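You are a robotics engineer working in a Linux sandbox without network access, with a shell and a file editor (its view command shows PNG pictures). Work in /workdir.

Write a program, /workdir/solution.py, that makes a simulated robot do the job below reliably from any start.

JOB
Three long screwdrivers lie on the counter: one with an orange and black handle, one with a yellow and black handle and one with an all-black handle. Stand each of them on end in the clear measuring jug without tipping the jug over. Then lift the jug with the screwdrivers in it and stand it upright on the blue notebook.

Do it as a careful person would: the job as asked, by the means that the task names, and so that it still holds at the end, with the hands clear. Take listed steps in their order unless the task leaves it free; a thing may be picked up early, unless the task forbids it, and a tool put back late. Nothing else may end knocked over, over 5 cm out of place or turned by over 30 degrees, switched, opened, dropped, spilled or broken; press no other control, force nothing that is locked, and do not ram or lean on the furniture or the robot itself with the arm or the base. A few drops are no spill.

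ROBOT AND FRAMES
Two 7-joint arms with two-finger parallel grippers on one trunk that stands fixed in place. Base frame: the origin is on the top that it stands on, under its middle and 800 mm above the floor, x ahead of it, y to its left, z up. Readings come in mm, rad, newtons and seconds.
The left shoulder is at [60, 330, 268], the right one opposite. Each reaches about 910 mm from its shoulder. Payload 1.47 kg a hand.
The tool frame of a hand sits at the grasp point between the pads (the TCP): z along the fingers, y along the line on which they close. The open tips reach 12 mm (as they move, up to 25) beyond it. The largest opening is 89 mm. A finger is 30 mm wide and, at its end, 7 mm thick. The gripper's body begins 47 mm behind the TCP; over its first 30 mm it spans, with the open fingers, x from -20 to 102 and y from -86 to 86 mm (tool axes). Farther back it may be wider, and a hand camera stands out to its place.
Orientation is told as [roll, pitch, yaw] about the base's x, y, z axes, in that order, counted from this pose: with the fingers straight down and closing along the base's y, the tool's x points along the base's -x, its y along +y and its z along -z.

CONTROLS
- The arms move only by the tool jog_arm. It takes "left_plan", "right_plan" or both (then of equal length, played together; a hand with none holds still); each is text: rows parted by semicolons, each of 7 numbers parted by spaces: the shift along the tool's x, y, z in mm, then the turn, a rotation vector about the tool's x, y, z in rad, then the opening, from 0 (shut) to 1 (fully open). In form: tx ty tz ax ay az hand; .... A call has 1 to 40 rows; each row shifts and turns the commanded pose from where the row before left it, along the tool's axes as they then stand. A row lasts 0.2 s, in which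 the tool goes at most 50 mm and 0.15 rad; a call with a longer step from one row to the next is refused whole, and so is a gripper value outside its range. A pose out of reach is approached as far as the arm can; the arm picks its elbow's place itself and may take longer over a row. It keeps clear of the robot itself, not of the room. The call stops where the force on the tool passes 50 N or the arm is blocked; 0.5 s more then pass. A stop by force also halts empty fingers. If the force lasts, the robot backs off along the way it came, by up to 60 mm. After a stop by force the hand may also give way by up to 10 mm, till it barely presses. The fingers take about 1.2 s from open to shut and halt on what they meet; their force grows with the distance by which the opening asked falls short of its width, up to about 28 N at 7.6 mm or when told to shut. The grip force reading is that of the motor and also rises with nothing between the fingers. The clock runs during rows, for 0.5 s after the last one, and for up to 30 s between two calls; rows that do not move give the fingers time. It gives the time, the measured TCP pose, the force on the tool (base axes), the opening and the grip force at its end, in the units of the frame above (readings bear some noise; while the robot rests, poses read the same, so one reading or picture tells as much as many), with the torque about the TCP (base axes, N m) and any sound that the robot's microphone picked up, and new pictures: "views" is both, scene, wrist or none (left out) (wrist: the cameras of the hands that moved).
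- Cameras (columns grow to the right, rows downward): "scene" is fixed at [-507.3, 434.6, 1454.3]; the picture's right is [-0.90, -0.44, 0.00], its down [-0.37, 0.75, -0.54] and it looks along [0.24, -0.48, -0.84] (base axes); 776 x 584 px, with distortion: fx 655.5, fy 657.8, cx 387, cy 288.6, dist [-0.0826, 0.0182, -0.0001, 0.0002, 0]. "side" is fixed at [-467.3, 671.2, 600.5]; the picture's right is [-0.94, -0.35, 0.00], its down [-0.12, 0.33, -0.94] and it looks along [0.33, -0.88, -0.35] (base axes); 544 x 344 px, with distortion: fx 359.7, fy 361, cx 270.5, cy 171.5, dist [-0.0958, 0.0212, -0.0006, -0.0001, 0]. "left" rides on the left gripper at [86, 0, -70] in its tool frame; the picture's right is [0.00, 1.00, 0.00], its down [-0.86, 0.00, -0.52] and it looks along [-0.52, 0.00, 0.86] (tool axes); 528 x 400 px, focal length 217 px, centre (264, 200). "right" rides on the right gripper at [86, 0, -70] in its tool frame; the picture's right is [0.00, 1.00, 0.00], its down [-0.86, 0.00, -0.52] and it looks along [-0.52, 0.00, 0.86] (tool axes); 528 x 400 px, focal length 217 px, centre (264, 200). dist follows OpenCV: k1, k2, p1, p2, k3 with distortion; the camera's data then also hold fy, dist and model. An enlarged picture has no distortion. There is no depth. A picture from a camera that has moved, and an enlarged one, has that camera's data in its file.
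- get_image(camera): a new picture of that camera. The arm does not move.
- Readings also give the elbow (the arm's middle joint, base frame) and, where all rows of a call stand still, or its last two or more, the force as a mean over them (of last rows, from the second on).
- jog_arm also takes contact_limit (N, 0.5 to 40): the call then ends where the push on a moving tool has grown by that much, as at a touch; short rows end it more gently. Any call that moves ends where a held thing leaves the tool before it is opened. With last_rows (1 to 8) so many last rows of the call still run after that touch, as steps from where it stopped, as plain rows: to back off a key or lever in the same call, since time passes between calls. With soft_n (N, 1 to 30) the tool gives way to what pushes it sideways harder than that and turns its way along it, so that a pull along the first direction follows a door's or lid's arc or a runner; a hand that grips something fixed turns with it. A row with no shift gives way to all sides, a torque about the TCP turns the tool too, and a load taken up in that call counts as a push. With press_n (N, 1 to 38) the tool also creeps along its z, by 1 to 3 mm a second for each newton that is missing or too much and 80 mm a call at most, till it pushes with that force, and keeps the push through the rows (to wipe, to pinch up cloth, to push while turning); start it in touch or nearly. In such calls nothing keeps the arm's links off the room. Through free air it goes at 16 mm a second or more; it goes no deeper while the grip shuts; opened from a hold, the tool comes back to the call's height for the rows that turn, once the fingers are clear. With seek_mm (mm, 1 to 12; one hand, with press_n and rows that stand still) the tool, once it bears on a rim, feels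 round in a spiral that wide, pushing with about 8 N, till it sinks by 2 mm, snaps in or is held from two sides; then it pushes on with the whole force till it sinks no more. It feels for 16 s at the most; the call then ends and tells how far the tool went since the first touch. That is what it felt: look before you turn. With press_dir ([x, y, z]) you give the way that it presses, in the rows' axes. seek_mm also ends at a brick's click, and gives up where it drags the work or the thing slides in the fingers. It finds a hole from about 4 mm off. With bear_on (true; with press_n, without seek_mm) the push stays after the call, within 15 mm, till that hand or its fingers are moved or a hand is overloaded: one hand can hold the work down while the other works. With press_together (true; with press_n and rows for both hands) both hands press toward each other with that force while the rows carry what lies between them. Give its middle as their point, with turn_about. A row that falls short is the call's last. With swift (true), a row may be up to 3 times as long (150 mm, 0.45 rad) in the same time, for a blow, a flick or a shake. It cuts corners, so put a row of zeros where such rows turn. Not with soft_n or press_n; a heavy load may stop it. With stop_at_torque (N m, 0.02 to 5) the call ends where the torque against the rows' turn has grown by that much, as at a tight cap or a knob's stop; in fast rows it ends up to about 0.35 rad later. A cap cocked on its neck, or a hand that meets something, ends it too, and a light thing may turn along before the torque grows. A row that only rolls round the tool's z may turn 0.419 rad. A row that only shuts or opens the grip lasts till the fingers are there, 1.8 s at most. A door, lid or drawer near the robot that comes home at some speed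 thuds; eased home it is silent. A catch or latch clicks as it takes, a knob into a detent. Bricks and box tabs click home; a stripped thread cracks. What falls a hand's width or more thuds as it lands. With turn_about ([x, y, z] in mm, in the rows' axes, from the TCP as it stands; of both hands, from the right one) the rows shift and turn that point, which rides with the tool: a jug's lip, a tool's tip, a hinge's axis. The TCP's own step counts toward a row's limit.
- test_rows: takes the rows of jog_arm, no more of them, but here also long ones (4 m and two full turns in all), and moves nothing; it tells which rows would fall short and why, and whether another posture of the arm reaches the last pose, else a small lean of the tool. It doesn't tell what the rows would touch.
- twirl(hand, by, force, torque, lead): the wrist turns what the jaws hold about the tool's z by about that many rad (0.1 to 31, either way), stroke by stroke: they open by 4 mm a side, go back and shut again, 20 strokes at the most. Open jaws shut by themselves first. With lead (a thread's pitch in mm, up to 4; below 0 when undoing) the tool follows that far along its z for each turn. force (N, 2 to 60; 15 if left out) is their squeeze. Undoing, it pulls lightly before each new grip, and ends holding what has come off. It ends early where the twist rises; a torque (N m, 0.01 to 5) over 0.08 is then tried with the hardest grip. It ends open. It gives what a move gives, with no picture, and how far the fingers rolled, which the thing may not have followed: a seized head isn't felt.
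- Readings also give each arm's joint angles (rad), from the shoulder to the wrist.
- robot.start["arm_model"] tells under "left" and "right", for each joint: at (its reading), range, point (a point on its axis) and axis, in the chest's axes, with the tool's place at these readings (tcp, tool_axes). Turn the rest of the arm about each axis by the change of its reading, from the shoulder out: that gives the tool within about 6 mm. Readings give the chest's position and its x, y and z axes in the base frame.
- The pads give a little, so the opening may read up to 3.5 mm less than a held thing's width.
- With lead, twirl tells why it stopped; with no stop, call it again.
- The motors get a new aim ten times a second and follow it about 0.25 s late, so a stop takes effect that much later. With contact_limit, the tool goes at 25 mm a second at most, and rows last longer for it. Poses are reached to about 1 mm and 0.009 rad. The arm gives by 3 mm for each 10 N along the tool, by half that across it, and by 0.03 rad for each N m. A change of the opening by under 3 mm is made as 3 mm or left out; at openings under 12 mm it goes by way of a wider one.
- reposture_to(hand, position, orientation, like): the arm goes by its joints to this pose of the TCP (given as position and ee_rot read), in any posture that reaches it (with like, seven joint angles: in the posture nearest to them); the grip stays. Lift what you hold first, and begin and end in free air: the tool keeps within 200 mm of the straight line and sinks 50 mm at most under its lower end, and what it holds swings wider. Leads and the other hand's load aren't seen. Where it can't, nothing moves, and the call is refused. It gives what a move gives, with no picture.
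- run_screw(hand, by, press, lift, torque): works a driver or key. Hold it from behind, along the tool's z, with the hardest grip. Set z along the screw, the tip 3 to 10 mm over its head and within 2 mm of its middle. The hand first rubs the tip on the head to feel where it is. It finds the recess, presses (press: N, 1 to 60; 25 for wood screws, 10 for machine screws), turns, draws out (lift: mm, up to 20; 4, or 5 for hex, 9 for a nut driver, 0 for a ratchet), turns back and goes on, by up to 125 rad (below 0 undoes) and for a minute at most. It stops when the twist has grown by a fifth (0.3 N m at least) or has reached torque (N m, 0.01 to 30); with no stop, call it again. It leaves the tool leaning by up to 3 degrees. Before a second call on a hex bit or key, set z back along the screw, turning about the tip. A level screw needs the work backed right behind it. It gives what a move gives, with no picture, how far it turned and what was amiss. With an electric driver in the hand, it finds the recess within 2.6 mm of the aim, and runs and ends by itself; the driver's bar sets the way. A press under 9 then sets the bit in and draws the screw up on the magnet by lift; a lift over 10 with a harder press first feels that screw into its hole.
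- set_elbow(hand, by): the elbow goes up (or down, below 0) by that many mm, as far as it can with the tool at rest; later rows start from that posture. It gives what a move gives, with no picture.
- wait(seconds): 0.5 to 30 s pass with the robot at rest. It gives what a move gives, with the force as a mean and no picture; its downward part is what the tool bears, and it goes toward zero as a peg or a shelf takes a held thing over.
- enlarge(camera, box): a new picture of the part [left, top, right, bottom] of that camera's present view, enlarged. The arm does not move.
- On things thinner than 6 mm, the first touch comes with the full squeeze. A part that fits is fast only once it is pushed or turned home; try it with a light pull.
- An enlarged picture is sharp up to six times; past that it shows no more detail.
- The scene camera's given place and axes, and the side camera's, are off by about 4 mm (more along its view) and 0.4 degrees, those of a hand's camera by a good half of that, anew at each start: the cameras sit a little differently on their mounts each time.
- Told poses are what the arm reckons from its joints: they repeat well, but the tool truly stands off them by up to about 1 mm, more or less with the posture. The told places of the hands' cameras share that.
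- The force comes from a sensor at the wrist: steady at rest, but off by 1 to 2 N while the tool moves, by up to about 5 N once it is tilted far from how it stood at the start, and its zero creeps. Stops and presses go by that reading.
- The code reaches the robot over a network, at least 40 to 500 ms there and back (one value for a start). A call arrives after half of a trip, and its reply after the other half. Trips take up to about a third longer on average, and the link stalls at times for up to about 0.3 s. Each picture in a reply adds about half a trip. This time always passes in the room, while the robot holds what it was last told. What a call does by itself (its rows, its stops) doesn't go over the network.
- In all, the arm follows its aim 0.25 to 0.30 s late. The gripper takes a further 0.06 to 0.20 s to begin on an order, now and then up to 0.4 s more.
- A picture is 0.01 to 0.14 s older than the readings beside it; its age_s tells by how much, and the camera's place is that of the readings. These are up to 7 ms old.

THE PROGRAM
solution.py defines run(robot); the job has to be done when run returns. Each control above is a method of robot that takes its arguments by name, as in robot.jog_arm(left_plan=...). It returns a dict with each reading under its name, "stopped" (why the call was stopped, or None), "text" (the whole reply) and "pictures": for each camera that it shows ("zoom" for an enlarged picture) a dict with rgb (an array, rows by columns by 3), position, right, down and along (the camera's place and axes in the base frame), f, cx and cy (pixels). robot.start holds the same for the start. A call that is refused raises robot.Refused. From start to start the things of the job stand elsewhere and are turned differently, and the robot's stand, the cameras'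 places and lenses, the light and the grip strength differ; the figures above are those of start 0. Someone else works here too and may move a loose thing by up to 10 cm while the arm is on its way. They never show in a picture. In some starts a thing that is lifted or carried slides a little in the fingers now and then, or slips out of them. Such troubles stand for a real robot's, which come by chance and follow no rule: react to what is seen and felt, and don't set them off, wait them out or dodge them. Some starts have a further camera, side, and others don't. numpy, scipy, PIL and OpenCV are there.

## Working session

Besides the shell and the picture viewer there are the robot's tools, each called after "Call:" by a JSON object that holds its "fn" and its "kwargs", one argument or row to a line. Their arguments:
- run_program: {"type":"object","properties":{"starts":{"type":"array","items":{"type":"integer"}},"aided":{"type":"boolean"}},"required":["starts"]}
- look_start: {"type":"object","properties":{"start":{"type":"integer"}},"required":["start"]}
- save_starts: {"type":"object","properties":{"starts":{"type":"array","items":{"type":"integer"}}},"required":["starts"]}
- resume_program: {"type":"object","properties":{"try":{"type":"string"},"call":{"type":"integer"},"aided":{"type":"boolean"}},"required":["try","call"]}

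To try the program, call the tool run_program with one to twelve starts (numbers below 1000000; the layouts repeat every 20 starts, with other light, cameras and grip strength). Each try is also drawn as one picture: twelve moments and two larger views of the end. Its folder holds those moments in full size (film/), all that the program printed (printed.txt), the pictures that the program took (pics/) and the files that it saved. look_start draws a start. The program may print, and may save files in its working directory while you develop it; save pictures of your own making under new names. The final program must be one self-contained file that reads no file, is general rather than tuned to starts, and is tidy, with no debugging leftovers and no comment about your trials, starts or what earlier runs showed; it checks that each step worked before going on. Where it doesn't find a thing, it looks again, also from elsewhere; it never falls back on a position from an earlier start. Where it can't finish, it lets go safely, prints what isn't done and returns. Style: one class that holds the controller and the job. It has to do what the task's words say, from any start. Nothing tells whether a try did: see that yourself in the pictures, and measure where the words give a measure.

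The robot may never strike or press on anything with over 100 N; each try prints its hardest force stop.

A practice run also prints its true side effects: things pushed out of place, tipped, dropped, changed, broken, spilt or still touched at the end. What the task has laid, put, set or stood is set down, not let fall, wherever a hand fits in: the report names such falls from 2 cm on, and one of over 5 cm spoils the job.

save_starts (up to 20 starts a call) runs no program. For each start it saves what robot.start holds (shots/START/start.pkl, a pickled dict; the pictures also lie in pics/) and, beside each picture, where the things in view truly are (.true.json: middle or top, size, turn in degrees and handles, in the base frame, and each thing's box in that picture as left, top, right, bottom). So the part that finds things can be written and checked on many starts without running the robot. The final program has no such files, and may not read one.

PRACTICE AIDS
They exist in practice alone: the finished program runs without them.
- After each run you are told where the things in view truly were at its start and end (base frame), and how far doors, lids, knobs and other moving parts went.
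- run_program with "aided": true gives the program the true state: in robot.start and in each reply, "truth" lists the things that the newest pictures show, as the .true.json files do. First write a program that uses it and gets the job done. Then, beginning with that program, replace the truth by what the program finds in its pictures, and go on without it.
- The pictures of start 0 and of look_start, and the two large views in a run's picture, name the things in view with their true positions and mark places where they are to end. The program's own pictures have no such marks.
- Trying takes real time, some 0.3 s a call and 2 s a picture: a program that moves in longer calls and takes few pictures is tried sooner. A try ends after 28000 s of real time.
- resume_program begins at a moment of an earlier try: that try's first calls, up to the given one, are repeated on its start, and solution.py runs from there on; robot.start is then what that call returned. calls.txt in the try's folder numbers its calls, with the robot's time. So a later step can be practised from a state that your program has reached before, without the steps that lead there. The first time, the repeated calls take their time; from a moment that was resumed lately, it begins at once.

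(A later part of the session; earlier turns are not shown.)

```bash
cd /workdir; ls; wc -l src/*.py; cat dev/build.sh
```

```text
dev
my
pics
runs
shots
solution.py
src
src_v1
src_v2
src_v3
src_v4
start0
  198 src/1_head.py
  382 src/2_motion.py
  302 src/3_vision.py
  577 src/4_job.py
    4 src/5_tail.py
 1463 total
cd /workdir; cat src/1_head.py src/2_motion.py src/3_vision.py src/4_job.py src/5_tail.py > solution.py
if [ "$1" = dev ]; then cat dev/devtail.py >> solution.py; fi
python -c "import ast;ast.parse(open('/workdir/solution.py').read())" && wc -l solution.py
```

```bash
cd /workdir; cat src/1_head.py src/2_motion.py
```

```text
"""Stand three screwdrivers in the measuring jug, then stand the jug on the notebook.

Things are found by fitting their shapes to the pictures. Each screwdriver is taken near the butt, lowered
tip first until it touches the jug's floor, and left leaning on the rim. The jug is then pinched at a free
part of its wall and carried low. All moves are planned against a sphere model of the robot and a height
map of the counter. Lengths are in mm, angles in rad, and poses are 4 x 4 matrices in the base frame.
"""
import itertools

import cv2
import numpy as np
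from scipy import ndimage, signal
from scipy.spatial.transform import Rotation

UP = np.array([0.0, 0.0, 1.0])
HANDS = ("left", "right")
NO_SPHERES = np.zeros((0, 4))

# The robot. Capsules are (end, end, radius); the arm's are given per link for the right arm at zero
# joint angles, from the shoulder. The left arm is its mirror image.
TOOL_AT_REST = np.diag([-1.0, 1.0, -1.0])
FULL_GAP = 89.0
CAMERA_IN_TOOL = np.array([86.0, 0.0, -70.0])
JOINT_LEVERS = np.array([600.0, 600.0, 450.0, 500.0, 250.0, 300.0, 150.0])
LINK_CAPSULES = {
    0: [((0, 0, -232), (0, 0, -110), 48), ((-55, 0, -243), (-80, 0, -243), 24)],
    1: [((0, 0, -75), (0, 0, 0), 50), ((0, 30, 0), (0, 30, 0), 52)],
    2: [((0, 75, 0), (0, 80, 100), 50), ((0, 40, 108), (0, 0, 115), 50), ((0, 0, 150), (0, 0, 190), 48)],
    3: [((10, 0, 225), (20, 0, 260), 47), ((52, 0, 293), (52, 0, 293), 47)],
    4: [((52, -34, 293), (52, -68, 293), 47), ((32, -67, 316), (-25, -65, 385), 46),
        ((-25, -32, 392), (-25, 0, 400), 45), ((-25, 0, 440), (-25, 0, 480), 44)],
    5: [((-25, -15, 505), (-25, -58, 575), 40), ((-25, -60, 605), (-25, -62, 635), 40)],
    6: [((-25, 0, 635), (-101, 0, 630), 44), ((-101, 0, 660), (-101, 0, 720), 42)],
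}
MAST_CAPSULES = [((0, 0, 25), (0, 0, 60), 50), ((-90, 0, 100), (50, 0, 100), 40), ((0, 0, 100), (-162, 0, 695), 26),
                 ((-162, 0, 695), (-164, 0, 860), 30)]
MAST_HEAD = np.array([(-164.0, 0.0, 840.0, 135.0)])
HAND_BODY = np.array([(0, -24, -72, 29), (0, 24, -72, 29), (0, 0, -70, 27), (0, -20, -100, 33), (0, 20, -100, 33),
                      (0, -14, -128, 35), (0, 14, -128, 35), (0, -45, -166, 13), (0, 45, -166, 13),
                      (-45, 0, -92, 22), (-45, 0, -112, 22), (45, 0, -115, 10), (62, 0, -102, 10),
                      (86, 0, -84, 21)], float)
FINGER_SPHERES = 18
ARM_MARGIN, TRAVEL_MARGIN, BODY_MARGIN = 12.0, 25.0, 36.0
# Between these joint angles, and with the tool below this height, the arm takes just the posture that is asked.
EASY_JOINTS = np.array([(-2.7, -0.9, -2.7, 1.0, -2.7, -1.1, -2.7), (2.7, 0.9, 2.7, 2.85, 2.7, 2.2, 2.7)])
EASY_HEIGHT = 680.0
# Parts of one arm that must stay apart: (from this link outwards, from the links in this range, by this much).
SELF_MARGINS = ((4, 0, 2, 8.0), (6, 0, 2, BODY_MARGIN), (5, 2, 3, 25.0), (6, 3, 4, 8.0), (7, 4, 6, 8.0))

# The things. A screwdriver's pose is (butt, unit axis towards the tip); stations are counted from the butt.
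DRIVERS = {
    "orange": {"length": 204.0, "shaft": 3.0, "end": 3.0, "station": 32.0},
    "yellow": {"length": 214.0, "shaft": 3.0, "end": 3.0, "station": 36.0},
    "black": {"length": 229.0, "shaft": 3.8, "end": 7.0, "station": 40.0},
}
HANDLE_PROFILE = ([0, 2, 6, 12, 55, 70, 83, 98, 104, 107], [4, 10, 14.5, 16.7, 16.3, 14.5, 12.5, 13.5, 12, 5])
HANDLE_SEAMS, HANDLE_SPHERES, LYING_HEIGHT = (17.5, 83.0), 7, 15.5
# The jug's pose is (x, y, direction of its handle, height of its foot).
JUG_HEIGHT, JUG_FLOOR, RIM_RADIUS, FOOT_RADIUS = 145.0, 3.0, 59.0, 49.0
JUG_CAPSULES = [((68, 0, 127), (88, 0, 125), 12), ((93, 0, 112), (93, 0, 42), 12),
                ((-56, -20, 141), (-68, 0, 141), 5), ((-56, 20, 141), (-68, 0, 141), 5)]
NOTEBOOK_HALF, NOTEBOOK_TOP = np.array([77.5, 105.0]), 13.0

# The map of the room.
CELL, MAP_HALF, MAP_TOP, FLAT_CLUTTER = 10.0, 1100.0, 200.0, 20.0
END_WALL_GAP = 85.0

# Matches that count as seen.
SEEN_LYING, SEEN_STANDING, SEEN_NOTEBOOK = 0.42, 0.35, 0.55
SEEN_HELD, GLIMPSED_HELD, SEEN_JUG, GLIMPSED_JUG = 0.55, 0.36, 0.33, 0.25

# The hand's openings, and how the job is done.
PICK_GAPS, RELEASE_GAP, PINCH_GAP = (62.0, 48.0), 60.0, 28.0
HOVER, CARRY_HEIGHT, PINCH_DEPTH, OVER_HANDLES = 85.0, 38.0, 10.0, 130.0
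MOST_SETBACKS = 15


def unit(vectors):
    vectors = np.asarray(vectors, float)
    return vectors / np.maximum(np.linalg.norm(vectors, axis=-1, keepdims=True), 1e-9)


def heading(angles):
    angles = np.asarray(angles, float)
    return np.stack([np.cos(angles), np.sin(angles), np.zeros_like(angles)], -1)


def bearing(vectors):
    return np.arctan2(vectors[..., 1], vectors[..., 0])


def angle_between(a, b):
    return np.abs((a - b + np.pi) % (2 * np.pi) - np.pi)


def lattice(*values):
    return np.array(list(itertools.product(*values)), float)


def ramp(values, zero, one):
    return np.clip((values - zero) / (one - zero), 0.0, 1.0)


def rim_radius(from_spout):
    return RIM_RADIUS + 11.8 * np.exp(-(from_spout / 0.3) ** 2)


def handle_width(station):
    """The gap between pads that hold a handle's broad sides at a station."""
    return 2 * np.interp(station - 8, *HANDLE_PROFILE)


def make_pose(origin, z_axis, x_hint):
    """Poses with the given z axes and with x axes as near to the hints as can be."""
    origin, z_axis, x_hint = np.broadcast_arrays(origin, unit(z_axis), x_hint)
    y_axis = unit(np.cross(z_axis, x_hint))
    pose = np.zeros(origin.shape[:-1] + (4, 4))
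    pose[..., :3, :] = np.stack([np.cross(y_axis, z_axis), y_axis, z_axis, origin], -1)
    pose[..., 3, 3] = 1.0
    return pose


def shifted(pose, shift):
    pose = np.array(pose)
    pose[..., :3, 3] += shift
    return pose


def placed(pose, spheres):
    """Spheres (x, y, z, radius), given in a pose's frame, in the frame that the pose is given in."""
    centres = spheres[:, :3] @ np.swapaxes(pose[..., :3, :3], -1, -2) + pose[..., None, :3, 3]
    return np.concatenate([centres, np.broadcast_to(spheres[:, 3:], centres.shape[:-1] + (1,))], -1)


def carried(pose, driver):
    """A screwdriver's butt and axis, given in a pose's frame, in the frame that the pose is given in."""
    return pose[:3, :3] @ driver[0] + pose[:3, 3], pose[:3, :3] @ driver[1]


def capsule_spheres(capsules):
    rows = []
    for start, end, radius in capsules:
        count = int(np.ceil(np.linalg.norm(np.subtract(end, start)) / (0.9 * radius + 3))) + 1
        rows += [(*centre, radius) for centre in np.linspace(start, end, count)]
    return np.array(rows)


def sphere_gaps(spheres, others):
    """The distance from each sphere's surface to the nearest surface among the others."""
    spheres, others = spheres.astype(np.float32), others.astype(np.float32)
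    a, b = spheres[..., :3], others[..., :3]
    squares = a @ (-2 * np.swapaxes(b, -1, -2)) + (a * a).sum(-1)[..., None] + (b * b).sum(-1)[..., None, :]
    return (np.sqrt(np.abs(squares)) - others[..., None, :, 3]).min(-1, initial=1e3) - spheres[..., 3]


def best_of(fits):
    return max(fits, key=lambda fit: fit[0])


def refine(score, guess, steps, rounds=6):
    """Climb from a guess to the nearest peak of a score that takes many parameter rows at once."""
    offsets = lattice(*[(0, -1, 1)] * len(guess)) * steps
    for _ in range(rounds):
        for _ in range(3):
            values = score(guess + offsets)
            guess = guess + offsets[values.argmax()]
            if values.argmax() == 0:
                break
        offsets = offsets * 0.55
    return values.max(), guess


class ScrewdriverJob:
    """The controller and the job. A step that fails raises RuntimeError and is tried anew by its caller."""

    def __init__(self, robot):
        self.robot = robot
        self.readings = dict(robot.start)
        self.random = np.random.default_rng(0)
        self.arms = {hand: self.read_arm(hand) for hand in HANDS}
        self.opening = {hand: FULL_GAP for hand in HANDS}
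        self.load = {hand: NO_SPHERES for hand in HANDS}
        self.lying, self.standing = {}, {}
        self.jug = self.notebook = self.held = self.busy_hand = None
        self.scene_error = np.zeros(2)
        self.setbacks = dict.fromkeys([*DRIVERS, "jug"], 0)
        self.variety = 0.0
        self.dead_ends, self.bumps = [], NO_SPHERES
        self.finished = False
        scene = robot.start["pictures"]["scene"]
        self.focus = scene["position"] - scene["along"] * scene["position"][2] / scene["along"][2]
        ticks = np.arange(-MAP_HALF, MAP_HALF + 1, CELL)
        self.cells = lattice(ticks, ticks, [0]).reshape(len(ticks), len(ticks), 3)
        self.heights = np.full(self.cells.shape[:2], MAP_TOP)
        self.counter = np.zeros(self.cells.shape[:2], bool)
        self.extent = self.clutter_distance = None
        self.walls = []


    # ------------------------------------------------------------------ readings and kinematics

    def call(self, control, **arguments):
        reply = getattr(self.robot, control)(**arguments)
        self.readings.update(reply)
        return reply

    def joints(self, hand):
        return np.array(self.readings[hand + "_joint angles"], float)

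    def gap(self, hand):
        return self.readings[hand + "_finger_gap"]

    def pose(self, hand):
        pose = np.eye(4)
        pose[:3, :3] = Rotation.from_euler("xyz", self.readings[hand + "_ee_rot"]).as_matrix() @ TOOL_AT_REST
        pose[:3, 3] = self.readings[hand + "_position"]
        return pose

    def borne_weight(self, hand):
        return -self.call("wait", seconds=0.6)[hand + "_wrist_force"][2]

    def read_arm(self, hand):
        """The arm's joint screws, limits and link spheres, all in the base frame at the model's readings."""
        model = self.robot.start["arm_model"][hand]
        axes, points = unit(model["axis"]), np.array(model["point"]) + self.robot.start["chest position"]
        twists = np.zeros((7, 4, 4))
        twists[:, :3, :3] = np.cross(np.eye(3), axes[:, None])
        twists[:, :3, 3] = np.cross(points, axes)
        tool = make_pose(np.add(model["tcp"], self.robot.start["chest position"]), model["tool_axes"][2],
                         model["tool_axes"][0])
        limits = np.array(model["range"]) + [0.1, -0.1]
        limits[3, 0] = 0.6
        arm = {"axes": axes, "points": points, "twists": twists, "tool": tool, "at": np.array(model["at"]),
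               "limits": limits, "shoulder": points[0]}
        upright = self.link_frames(arm, np.zeros(7))
        arm["links"] = [placed(np.linalg.inv(upright[link]),
                               capsule_spheres(capsules) * [1, np.sign(axes[0, 2]), 1, 1] + [*points[0], 0])
                        for link, capsules in LINK_CAPSULES.items()]
        arm["first"] = np.cumsum([0] + [len(spheres) for spheres in arm["links"]])
        return arm

    @staticmethod
    def link_frames(arm, joints):
        """How each of the seven links has moved, and as an eighth frame the tool's pose."""
        turn = (joints - arm["at"])[..., None, None]
        steps = np.eye(4) + np.sin(turn) * arm["twists"] + (1 - np.cos(turn)) * (arm["twists"] @ arm["twists"])
        frames = [np.broadcast_to(np.eye(4), joints.shape[:-1] + (4, 4))]
        for joint in range(7):
            frames.append(frames[-1] @ steps[..., joint, :, :])
        frames[7] = frames[7] @ arm["tool"]
        return np.stack(frames, -3)

    def tool_pose(self, hand, joints):
        return self.link_frames(self.arms[hand], joints)[..., 7, :, :]

    def jacobian(self, hand, joints):
        """The tool's poses and Jacobians, with shifts counted in units of 300 mm."""
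        arm = self.arms[hand]
        frames = self.link_frames(arm, joints)
        axes = (frames[:, :7, :3, :3] @ arm["axes"][..., None])[..., 0]
        points = (frames[:, :7, :3, :3] @ arm["points"][..., None])[..., 0] + frames[:, :7, :3, 3]
        shifts = np.cross(axes, frames[:, 7:, :3, 3] - points) / 300
        return frames[:, 7], np.concatenate([shifts, axes], -1).swapaxes(1, 2)

    def solve(self, hand, goals, seeds, rounds):
        """Joint angles near the seeds that reach the goal poses, and which of them do."""
        low, high = self.arms[hand]["limits"].T
        joints, errors = np.array(seeds), np.ones(len(seeds))
        active = np.arange(len(seeds))
        for _ in range(rounds):
            poses, jacobians = self.jacobian(hand, joints[active])
            turns = Rotation.from_matrix(goals[active, :3, :3] @ poses[:, :3, :3].swapaxes(1, 2)).as_rotvec()
            error = np.concatenate([(goals[active, :3, 3] - poses[:, :3, 3]) / 300, turns], -1)
            errors[active] = np.linalg.norm(error, axis=1)
            going = errors[active] > 1e-3
            active, error, jacobians = active[going], error[going], jacobians[going]
            if not len(active):
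                break
            damping = (1e-3 + 0.03 * errors[active, None, None]) * np.eye(6)
            step = jacobians.swapaxes(1, 2) @ np.linalg.solve(jacobians @ jacobians.swapaxes(1, 2) + damping,
                                                              error[..., None])
            joints[active] = np.clip(joints[active] + np.clip(step[..., 0], -0.5, 0.5), low, high)
        return joints, errors < 4e-3

    # ------------------------------------------------------------------ shapes and clearances

    @staticmethod
    def hand_spheres(gap):
        """The hand in the tool's frame; the fingers come first."""
        half, reach = gap / 2, 25 - 13 * (min(gap, FULL_GAP) / FULL_GAP) ** 2.7
        finger = [(x, half + 3.5, reach - 4, 4) for x in (-11.5, 0, 11.5)]
        finger += [(x, half + 6, reach - back, 7) for x in (-8.5, 8.5) for back in (15, 30)]
        finger += [(x, half + 10, reach - 46, 10) for x in (-6, 6)]
        knuckle = [(0, half + 25, reach - 61, 12), (0, 42 + 0.39 * gap, reach - 69 - 0.14 * gap, 12)]
        parts = [np.array(part) * [1, side, 1, 1] for part in (finger, knuckle) for side in (-1, 1)]
        return np.vstack(parts + [HAND_BODY])

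    @staticmethod
    def driver_spheres(name, driver):
        size = DRIVERS[name]
        handle, shaft = np.linspace(15, 96, HANDLE_SPHERES), np.linspace(112, size["length"] - size["end"], 14)
        radii = np.r_[np.interp(handle, *HANDLE_PROFILE) + 0.5, np.full(14, size["shaft"] + 1)]
        radii[-3:] = size["end"] + 1
        return np.c_[driver[0] + np.r_[handle, shaft][:, None] * driver[1], radii]

    @staticmethod
    def jug_pose(jug):
        return make_pose([jug[0], jug[1], jug[3]], UP, heading(jug[2]))

    def jug_spheres(self):
        """The jug and what stands in it, as a load."""
        rings = [np.c_[heading(np.arange(12) * np.pi / 6) * (radius - 15) + height * UP, np.full(12, 17.0)]
                 for radius, height in ((FOOT_RADIUS, 17), (54, 70), (RIM_RADIUS, 130))]
        body = placed(self.jug_pose(self.jug), np.vstack(rings + [capsule_spheres(JUG_CAPSULES)]))
        return np.vstack([body] + [self.driver_spheres(*item) for item in self.standing.items()])

    def arm_spheres(self, hand, joints, tool_spheres):
        arm = self.arms[hand]
        frames = self.link_frames(arm, joints)
        return np.concatenate([placed(frames[..., link, :, :], spheres)
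                               for link, spheres in enumerate(arm["links"] + [tool_spheres])], -2)

    def present_spheres(self, hand):
        return self.arm_spheres(hand, self.joints(hand), self.tool_spheres(hand))

    def room_gaps(self, hand, spheres, without=(), low=False):
        """Each sphere's clearance from all but this arm. With low, the counter's top is left out."""
        other = HANDS[hand == "left"]
        solids = [capsule_spheres(MAST_CAPSULES), MAST_HEAD, self.present_spheres(other) + [0, 0, 0, BODY_MARGIN]]
        solids += [self.driver_spheres(name, driver) for name, driver in self.lying.items() if name not in without]
        centres, radii = spheres[..., :3], spheres[..., 3]
        distance = np.full(radii.shape, 1e3)
        if self.jug is not None and "jug" not in without:
            solids += [placed(self.jug_pose(self.jug), capsule_spheres(JUG_CAPSULES))]
            solids += [self.driver_spheres(*item) for item in self.standing.items()]
            height = centres[..., 2] - self.jug[3]
            level = np.clip(height, 0, JUG_HEIGHT)
            wall = FOOT_RADIUS + (RIM_RADIUS - FOOT_RADIUS) * level / JUG_HEIGHT
            distance = np.hypot(np.linalg.norm(centres[..., :2] - self.jug[:2], axis=-1) - wall, height - level) - 1.5
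        for normal, offset in self.walls:
            distance = np.minimum(distance, offset - centres @ normal)
        if not low:
            distance = np.minimum(distance, centres[..., 2] - FLAT_CLUTTER / 2)
        index = np.moveaxis((centres + [MAP_HALF, MAP_HALF, 0]) / CELL, -1, 0)
        distance = np.minimum(distance, ndimage.map_coordinates(self.clutter_distance, index, order=1, cval=1e3))
        solids, flat = np.vstack(solids), centres.reshape(-1, 3)
        near = (np.abs(solids[:, :3] - np.clip(solids[:, :3], flat.min(0), flat.max(0))) < 150).all(1)
        return np.minimum(distance - radii, sphere_gaps(spheres, solids[near]))

    def tool_clearance(self, hand, poses, tool_spheres, without=(), low=False):
        """The clearance of the hand and its load. With low, the fingers and the load may near the counter."""
        spheres = placed(poses, tool_spheres)
        gaps = self.room_gaps(hand, spheres, without, low).min(-1)
        if low:
            body = spheres[..., FINGER_SPHERES:len(self.hand_spheres(0)), :]
            gaps = np.minimum(gaps, (body[..., 2] - body[..., 3]).min(-1) - FLAT_CLUTTER / 2)
        return gaps

    def arm_clearance(self, hand, joints, tool_spheres):
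        """The links' clearance from the room, and the clearance of the whole arm from itself."""
        first = self.arms[hand]["first"]
        spheres = self.arm_spheres(hand, joints, tool_spheres)
        room = self.room_gaps(hand, spheres[..., first[2]:first[7], :]).min(-1) - ARM_MARGIN
        own = [sphere_gaps(spheres[..., first[outer]:, :], spheres[..., first[low]:first[high], :]).min(-1) - margin
               for outer, low, high, margin in SELF_MARGINS]
        return room, np.min(own, 0)

    def tool_spheres(self, hand):
        return np.vstack([self.hand_spheres(self.gap(hand)), self.load[hand]])

    # ------------------------------------------------------------------ planning

    def follow(self, hand, legs, starts, tool_spheres):
        """The cost of following each leg (a run of poses) from a posture; infinite where the arm cannot."""
        low, high = self.arms[hand]["limits"].T
        costs, joints = np.zeros(len(legs)), np.array(starts)
        alive = np.arange(len(legs))
        for step in range(legs.shape[1]):
            solved, reached = self.solve(hand, legs[alive, step], joints[alive], 12)
            reached &= np.abs(solved - joints[alive]).max(1) < 0.7
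            costs[alive[~reached]] = np.inf
            alive, solved = alive[reached], solved[reached]
            if not len(alive):
                break
            room, own = self.arm_clearance(hand, solved, tool_spheres)
            slack = np.minimum(solved - low, high - solved).min(1)
            agility = np.linalg.svd(self.jacobian(hand, solved)[1], compute_uv=False)[:, -1]
            cost = 2 * (ramp(room, 50, 0) ** 2 + ramp(own, 20, 0) + ramp(slack, 0.25, 0) + ramp(agility, 0.2, 0.05))
            costs[alive] = np.maximum(costs[alive], np.where(np.minimum(room, own) > 0, cost, np.inf))
            joints[alive] = solved
            alive = alive[np.isfinite(costs[alive])]
            if not len(alive):
                break
        return costs

    def postures(self, hand, legs, tool_spheres, tries=14, travel=0.35):
        """For each leg the best posture to begin it in, with its cost including the way there."""
        arm, present = self.arms[hand], self.joints(hand)
        goals = np.repeat(legs, tries, 0)
        seeds = self.random.uniform([-3, -1.2, -3, 1.2, -2, 0.3, -3], [3, 1.2, 3, 2.8, 2, 2.2, 3], (len(goals), 7))
        outward = bearing(goals[:, 0, :3, 3] - arm["shoulder"]) * np.sign(arm["axes"][0, 2])
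        seeds[:, 2] = (outward - seeds[:, 0] + np.pi) % (2 * np.pi) - np.pi
        seeds[::tries] = present
        seeds[1::tries, :6] = present[:6]
        joints, reached = self.solve(hand, goals[:, 0], np.clip(seeds, *arm["limits"].T), 35)
        costs = np.full(len(goals), np.inf)
        if reached.any():
            costs[reached] = self.follow(hand, goals[reached], joints[reached], tool_spheres)
        costs += 3 * np.abs(joints - np.clip(joints, *EASY_JOINTS)).sum(1) + travel * self.effort(present, joints)
        best = costs.reshape(-1, tries).argmin(1) + np.arange(len(legs)) * tries
        return joints[best], costs[best]

    def ranked(self, hand, legs, costs, tool_spheres, batches=10, travel=0.35):
        """The reachable ones among the cheapest legs, best first, as (cost, index, posture)."""
        costs = costs + self.variety * self.random.random(len(costs))
        for pose in self.dead_ends:
            costs += 3 * ramp(np.linalg.norm((legs - pose) * [120, 120, 120, 1], axis=(2, 3)).min(1), 70, 10)
        order, found = np.argsort(costs)[:min(batches * 40, np.isfinite(costs).sum())], []
        for first in range(0, len(order), 40):
            batch = order[first:first + 40]
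            if len(found) > 3 and found[0][0] < costs[batch[0]] + 1.2:
                break
            joints, extra = self.postures(hand, legs[batch], tool_spheres, travel=travel)
            found += [item for item in zip(costs[batch] + extra, batch, joints) if np.isfinite(item[0])]
            found.sort(key=lambda item: item[0])
        return found

    @staticmethod
    def effort(start, end):
        return np.linalg.norm((np.asarray(end) - start) * JOINT_LEVERS, axis=-1) / 400

    def between(self, start, end):
        return np.linspace(start, end, int(20 * self.effort(start, end)) + 2)

    def route(self, hand, goal):
        """Postures that lead clear of everything to the goal (two random trees that meet), or None."""
        start, spheres = self.joints(hand), self.tool_spheres(hand)
        ends = np.array([start, goal])
        lowest = min(self.tool_pose(hand, ends)[:, 2, 3].min() - 50, 300)

        def margins(joints):
            poses = self.tool_pose(hand, joints)
            room, own = self.arm_clearance(hand, joints, spheres)
            level = np.minimum(poses[:, 2, 3] - lowest, EASY_HEIGHT - poses[:, 2, 3])
            return np.stack([self.tool_clearance(hand, poses, spheres), room, own, level], -1)

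        wanted = np.array([TRAVEL_MARGIN, ARM_MARGIN, 0.0, 0.0])
        shortfall = np.maximum(wanted + 3 - margins(ends), 0)

        def clear_part(a, b):
            joints = self.between(a, b)
            nearness = ramp(self.effort(ends, joints[:, None]), 0.9, 0.25)
            blocked = (margins(joints) < wanted - (nearness[..., None] * shortfall).max(1)).any(1)
            return joints[:blocked.argmax()] if blocked.any() else joints

        def is_clear(a, b):
            return len(clear_part(a, b)) == len(self.between(a, b))

        def grow(tree, target):
            nearest = min(tree, key=lambda path: self.effort(path[-1], target))
            part = clear_part(nearest[-1], target)
            arrived = len(part) > 0 and np.allclose(part[-1], target)
            if arrived or len(part) > 5:
                tree.append(nearest + [part[-1 if arrived else -3]])
                return tree[-1], arrived
            return None, False

        if is_clear(start, goal):
            return [goal]
        trees, paths = ([[start]], [[goal]]), []
        for attempt in range(400):
            sample = start + (goal - start) * self.random.random() + self.random.normal(0, 0.25 + attempt / 150, 7)
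            grown, _ = grow(trees[attempt % 2], np.clip(sample, *EASY_JOINTS))
            if grown:
                met, arrived = grow(trees[1 - attempt % 2], grown[-1])
                if arrived:
                    paths.append(met + grown[-2::-1] if attempt % 2 else grown + met[-2::-1])
            if len(paths) >= 4 or (paths and attempt > 100):
                break
        if not paths:
            return None
        path = min(paths, key=lambda path: self.effort(path[:-1], path[1:]).sum())
        path = [point for a, b in zip(path, path[1:]) for point in np.linspace(a, b, 4)[1:]]
        corners = [start]
        while path:
            skip = next((k for k in range(len(path) - 1, 0, -1) if is_clear(corners[-1], path[k])), 0)
            corners.append(path[skip])
            path = path[skip + 1:]
        return corners[1:]

    # ------------------------------------------------------------------ moving

    def stride(self, hand, corner):
        """Go towards a posture as far as the tool's way is nearly straight. Returns the posture aimed at, or None."""
        start = self.joints(hand)
        for share in (1.0, 0.5, 0.33, 0.2, 0.1):
            end = start + share * (corner - start)
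            poses = self.tool_pose(hand, np.linspace(start, end, 9))
            way = poses[:, :3, 3]
            bow = np.linalg.norm(way - np.linspace(way[0], way[-1], 9), axis=1).max()
            if bow > 100 or way[:, 2].min() < min(way[0, 2], way[-1, 2]) - 30 or np.abs(end - start).max() > 2.2:
                continue
            angles = Rotation.from_matrix(poses[-1, :3, :3] @ TOOL_AT_REST).as_euler("xyz")
            try:
                reply = self.call("reposture_to", hand=hand, position=way[-1].tolist(), orientation=angles.tolist(),
                                  like=end.tolist())
            except self.robot.Refused:
                continue
            if reply["stopped"]:
                raise RuntimeError(reply["stopped"])
            return end
        return None

    def travel(self, hand, corners):
        """Go by the joints through the postures. Returns False if the arm does not get there."""
        for _ in range(25):
            aim = self.stride(hand, corners[0]) if corners else None
            if aim is None:
                return False
            corners = corners[np.allclose(aim, corners[0]):]
            if not corners:
                return True
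            if np.abs(self.joints(hand) - aim).max() > 0.25:
                corners = self.route(hand, corners[-1])
        return False

    def travel_to_best(self, hand, options):
        """Go to the best of the ranked options, counting detours against them, and return its index."""
        for _ in range(3):
            start, ways = self.joints(hand), []
            for rank, (cost, _, posture) in enumerate(options[:8]):
                if ways and cost > min(ways)[0] - 0.2:
                    break
                corners = self.route(hand, posture)
                if corners:
                    detour = self.effort([start] + corners[:-1], corners).sum() - self.effort(start, posture)
                    ways.append((cost + 0.5 * detour, rank, corners))
            if ways and self.travel(hand, min(ways)[2]):
                return options[min(ways)[1]][1]
            options = options[min(ways)[1] + 1 if ways else 8:]
        raise RuntimeError(f"the {hand} arm finds no way")

    def glide(self, hand, poses, step=25.0, touch=None):
        """Move the tool along straight lines through the poses, or until a touch. Returns whether it arrived."""
        rows, present = [], self.pose(hand)
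        for pose in poses:
            shift = pose[:3, 3] - present[:3, 3]
            turn = Rotation.from_matrix(present[:3, :3].T @ pose[:3, :3]).as_rotvec()
            count = int(max(np.linalg.norm(shift), np.linalg.norm(turn) * 250) / step) + 1
            for row in range(count):
                axes = present[:3, :3] @ Rotation.from_rotvec(turn * row / count).as_matrix()
                rows.append([*(shift @ axes / count), *(turn / count), self.opening[hand] / FULL_GAP])
            present = pose
        stopped = self.play(hand, rows, **({"contact_limit": touch} if touch else {}))
        return not stopped and np.linalg.norm(self.pose(hand)[:3, 3] - present[:3, 3]) < 5

    def lower(self, hand, depth, touch):
        """Lower the hand, at most by a depth, until its load rests on something. Returns whether it does."""
        goal, weight = shifted(self.pose(hand), -depth * UP), self.borne_weight(hand)
        for _ in range(5):
            height = self.pose(hand)[2, 3]
            if self.glide(hand, [goal], step=1.8, touch=touch):
                return False
            if height - self.pose(hand)[2, 3] < 2 or self.borne_weight(hand) < weight - 0.7:
                break
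        return True

    def play(self, hand, rows, **options):
        for first in range(0, len(rows), 40):
            plan = "; ".join(" ".join(f"{value:.4f}" for value in row) for row in rows[first:first + 40])
            stopped = self.call("jog_arm", **{hand + "_plan": plan}, **options)["stopped"]
            if stopped:
                return stopped
        return None

    def set_opening(self, hand, gap):
        if gap != self.opening[hand]:
            self.opening[hand] = gap
            self.play(hand, [[0, 0, 0, 0, 0, 0, gap / FULL_GAP]])
```

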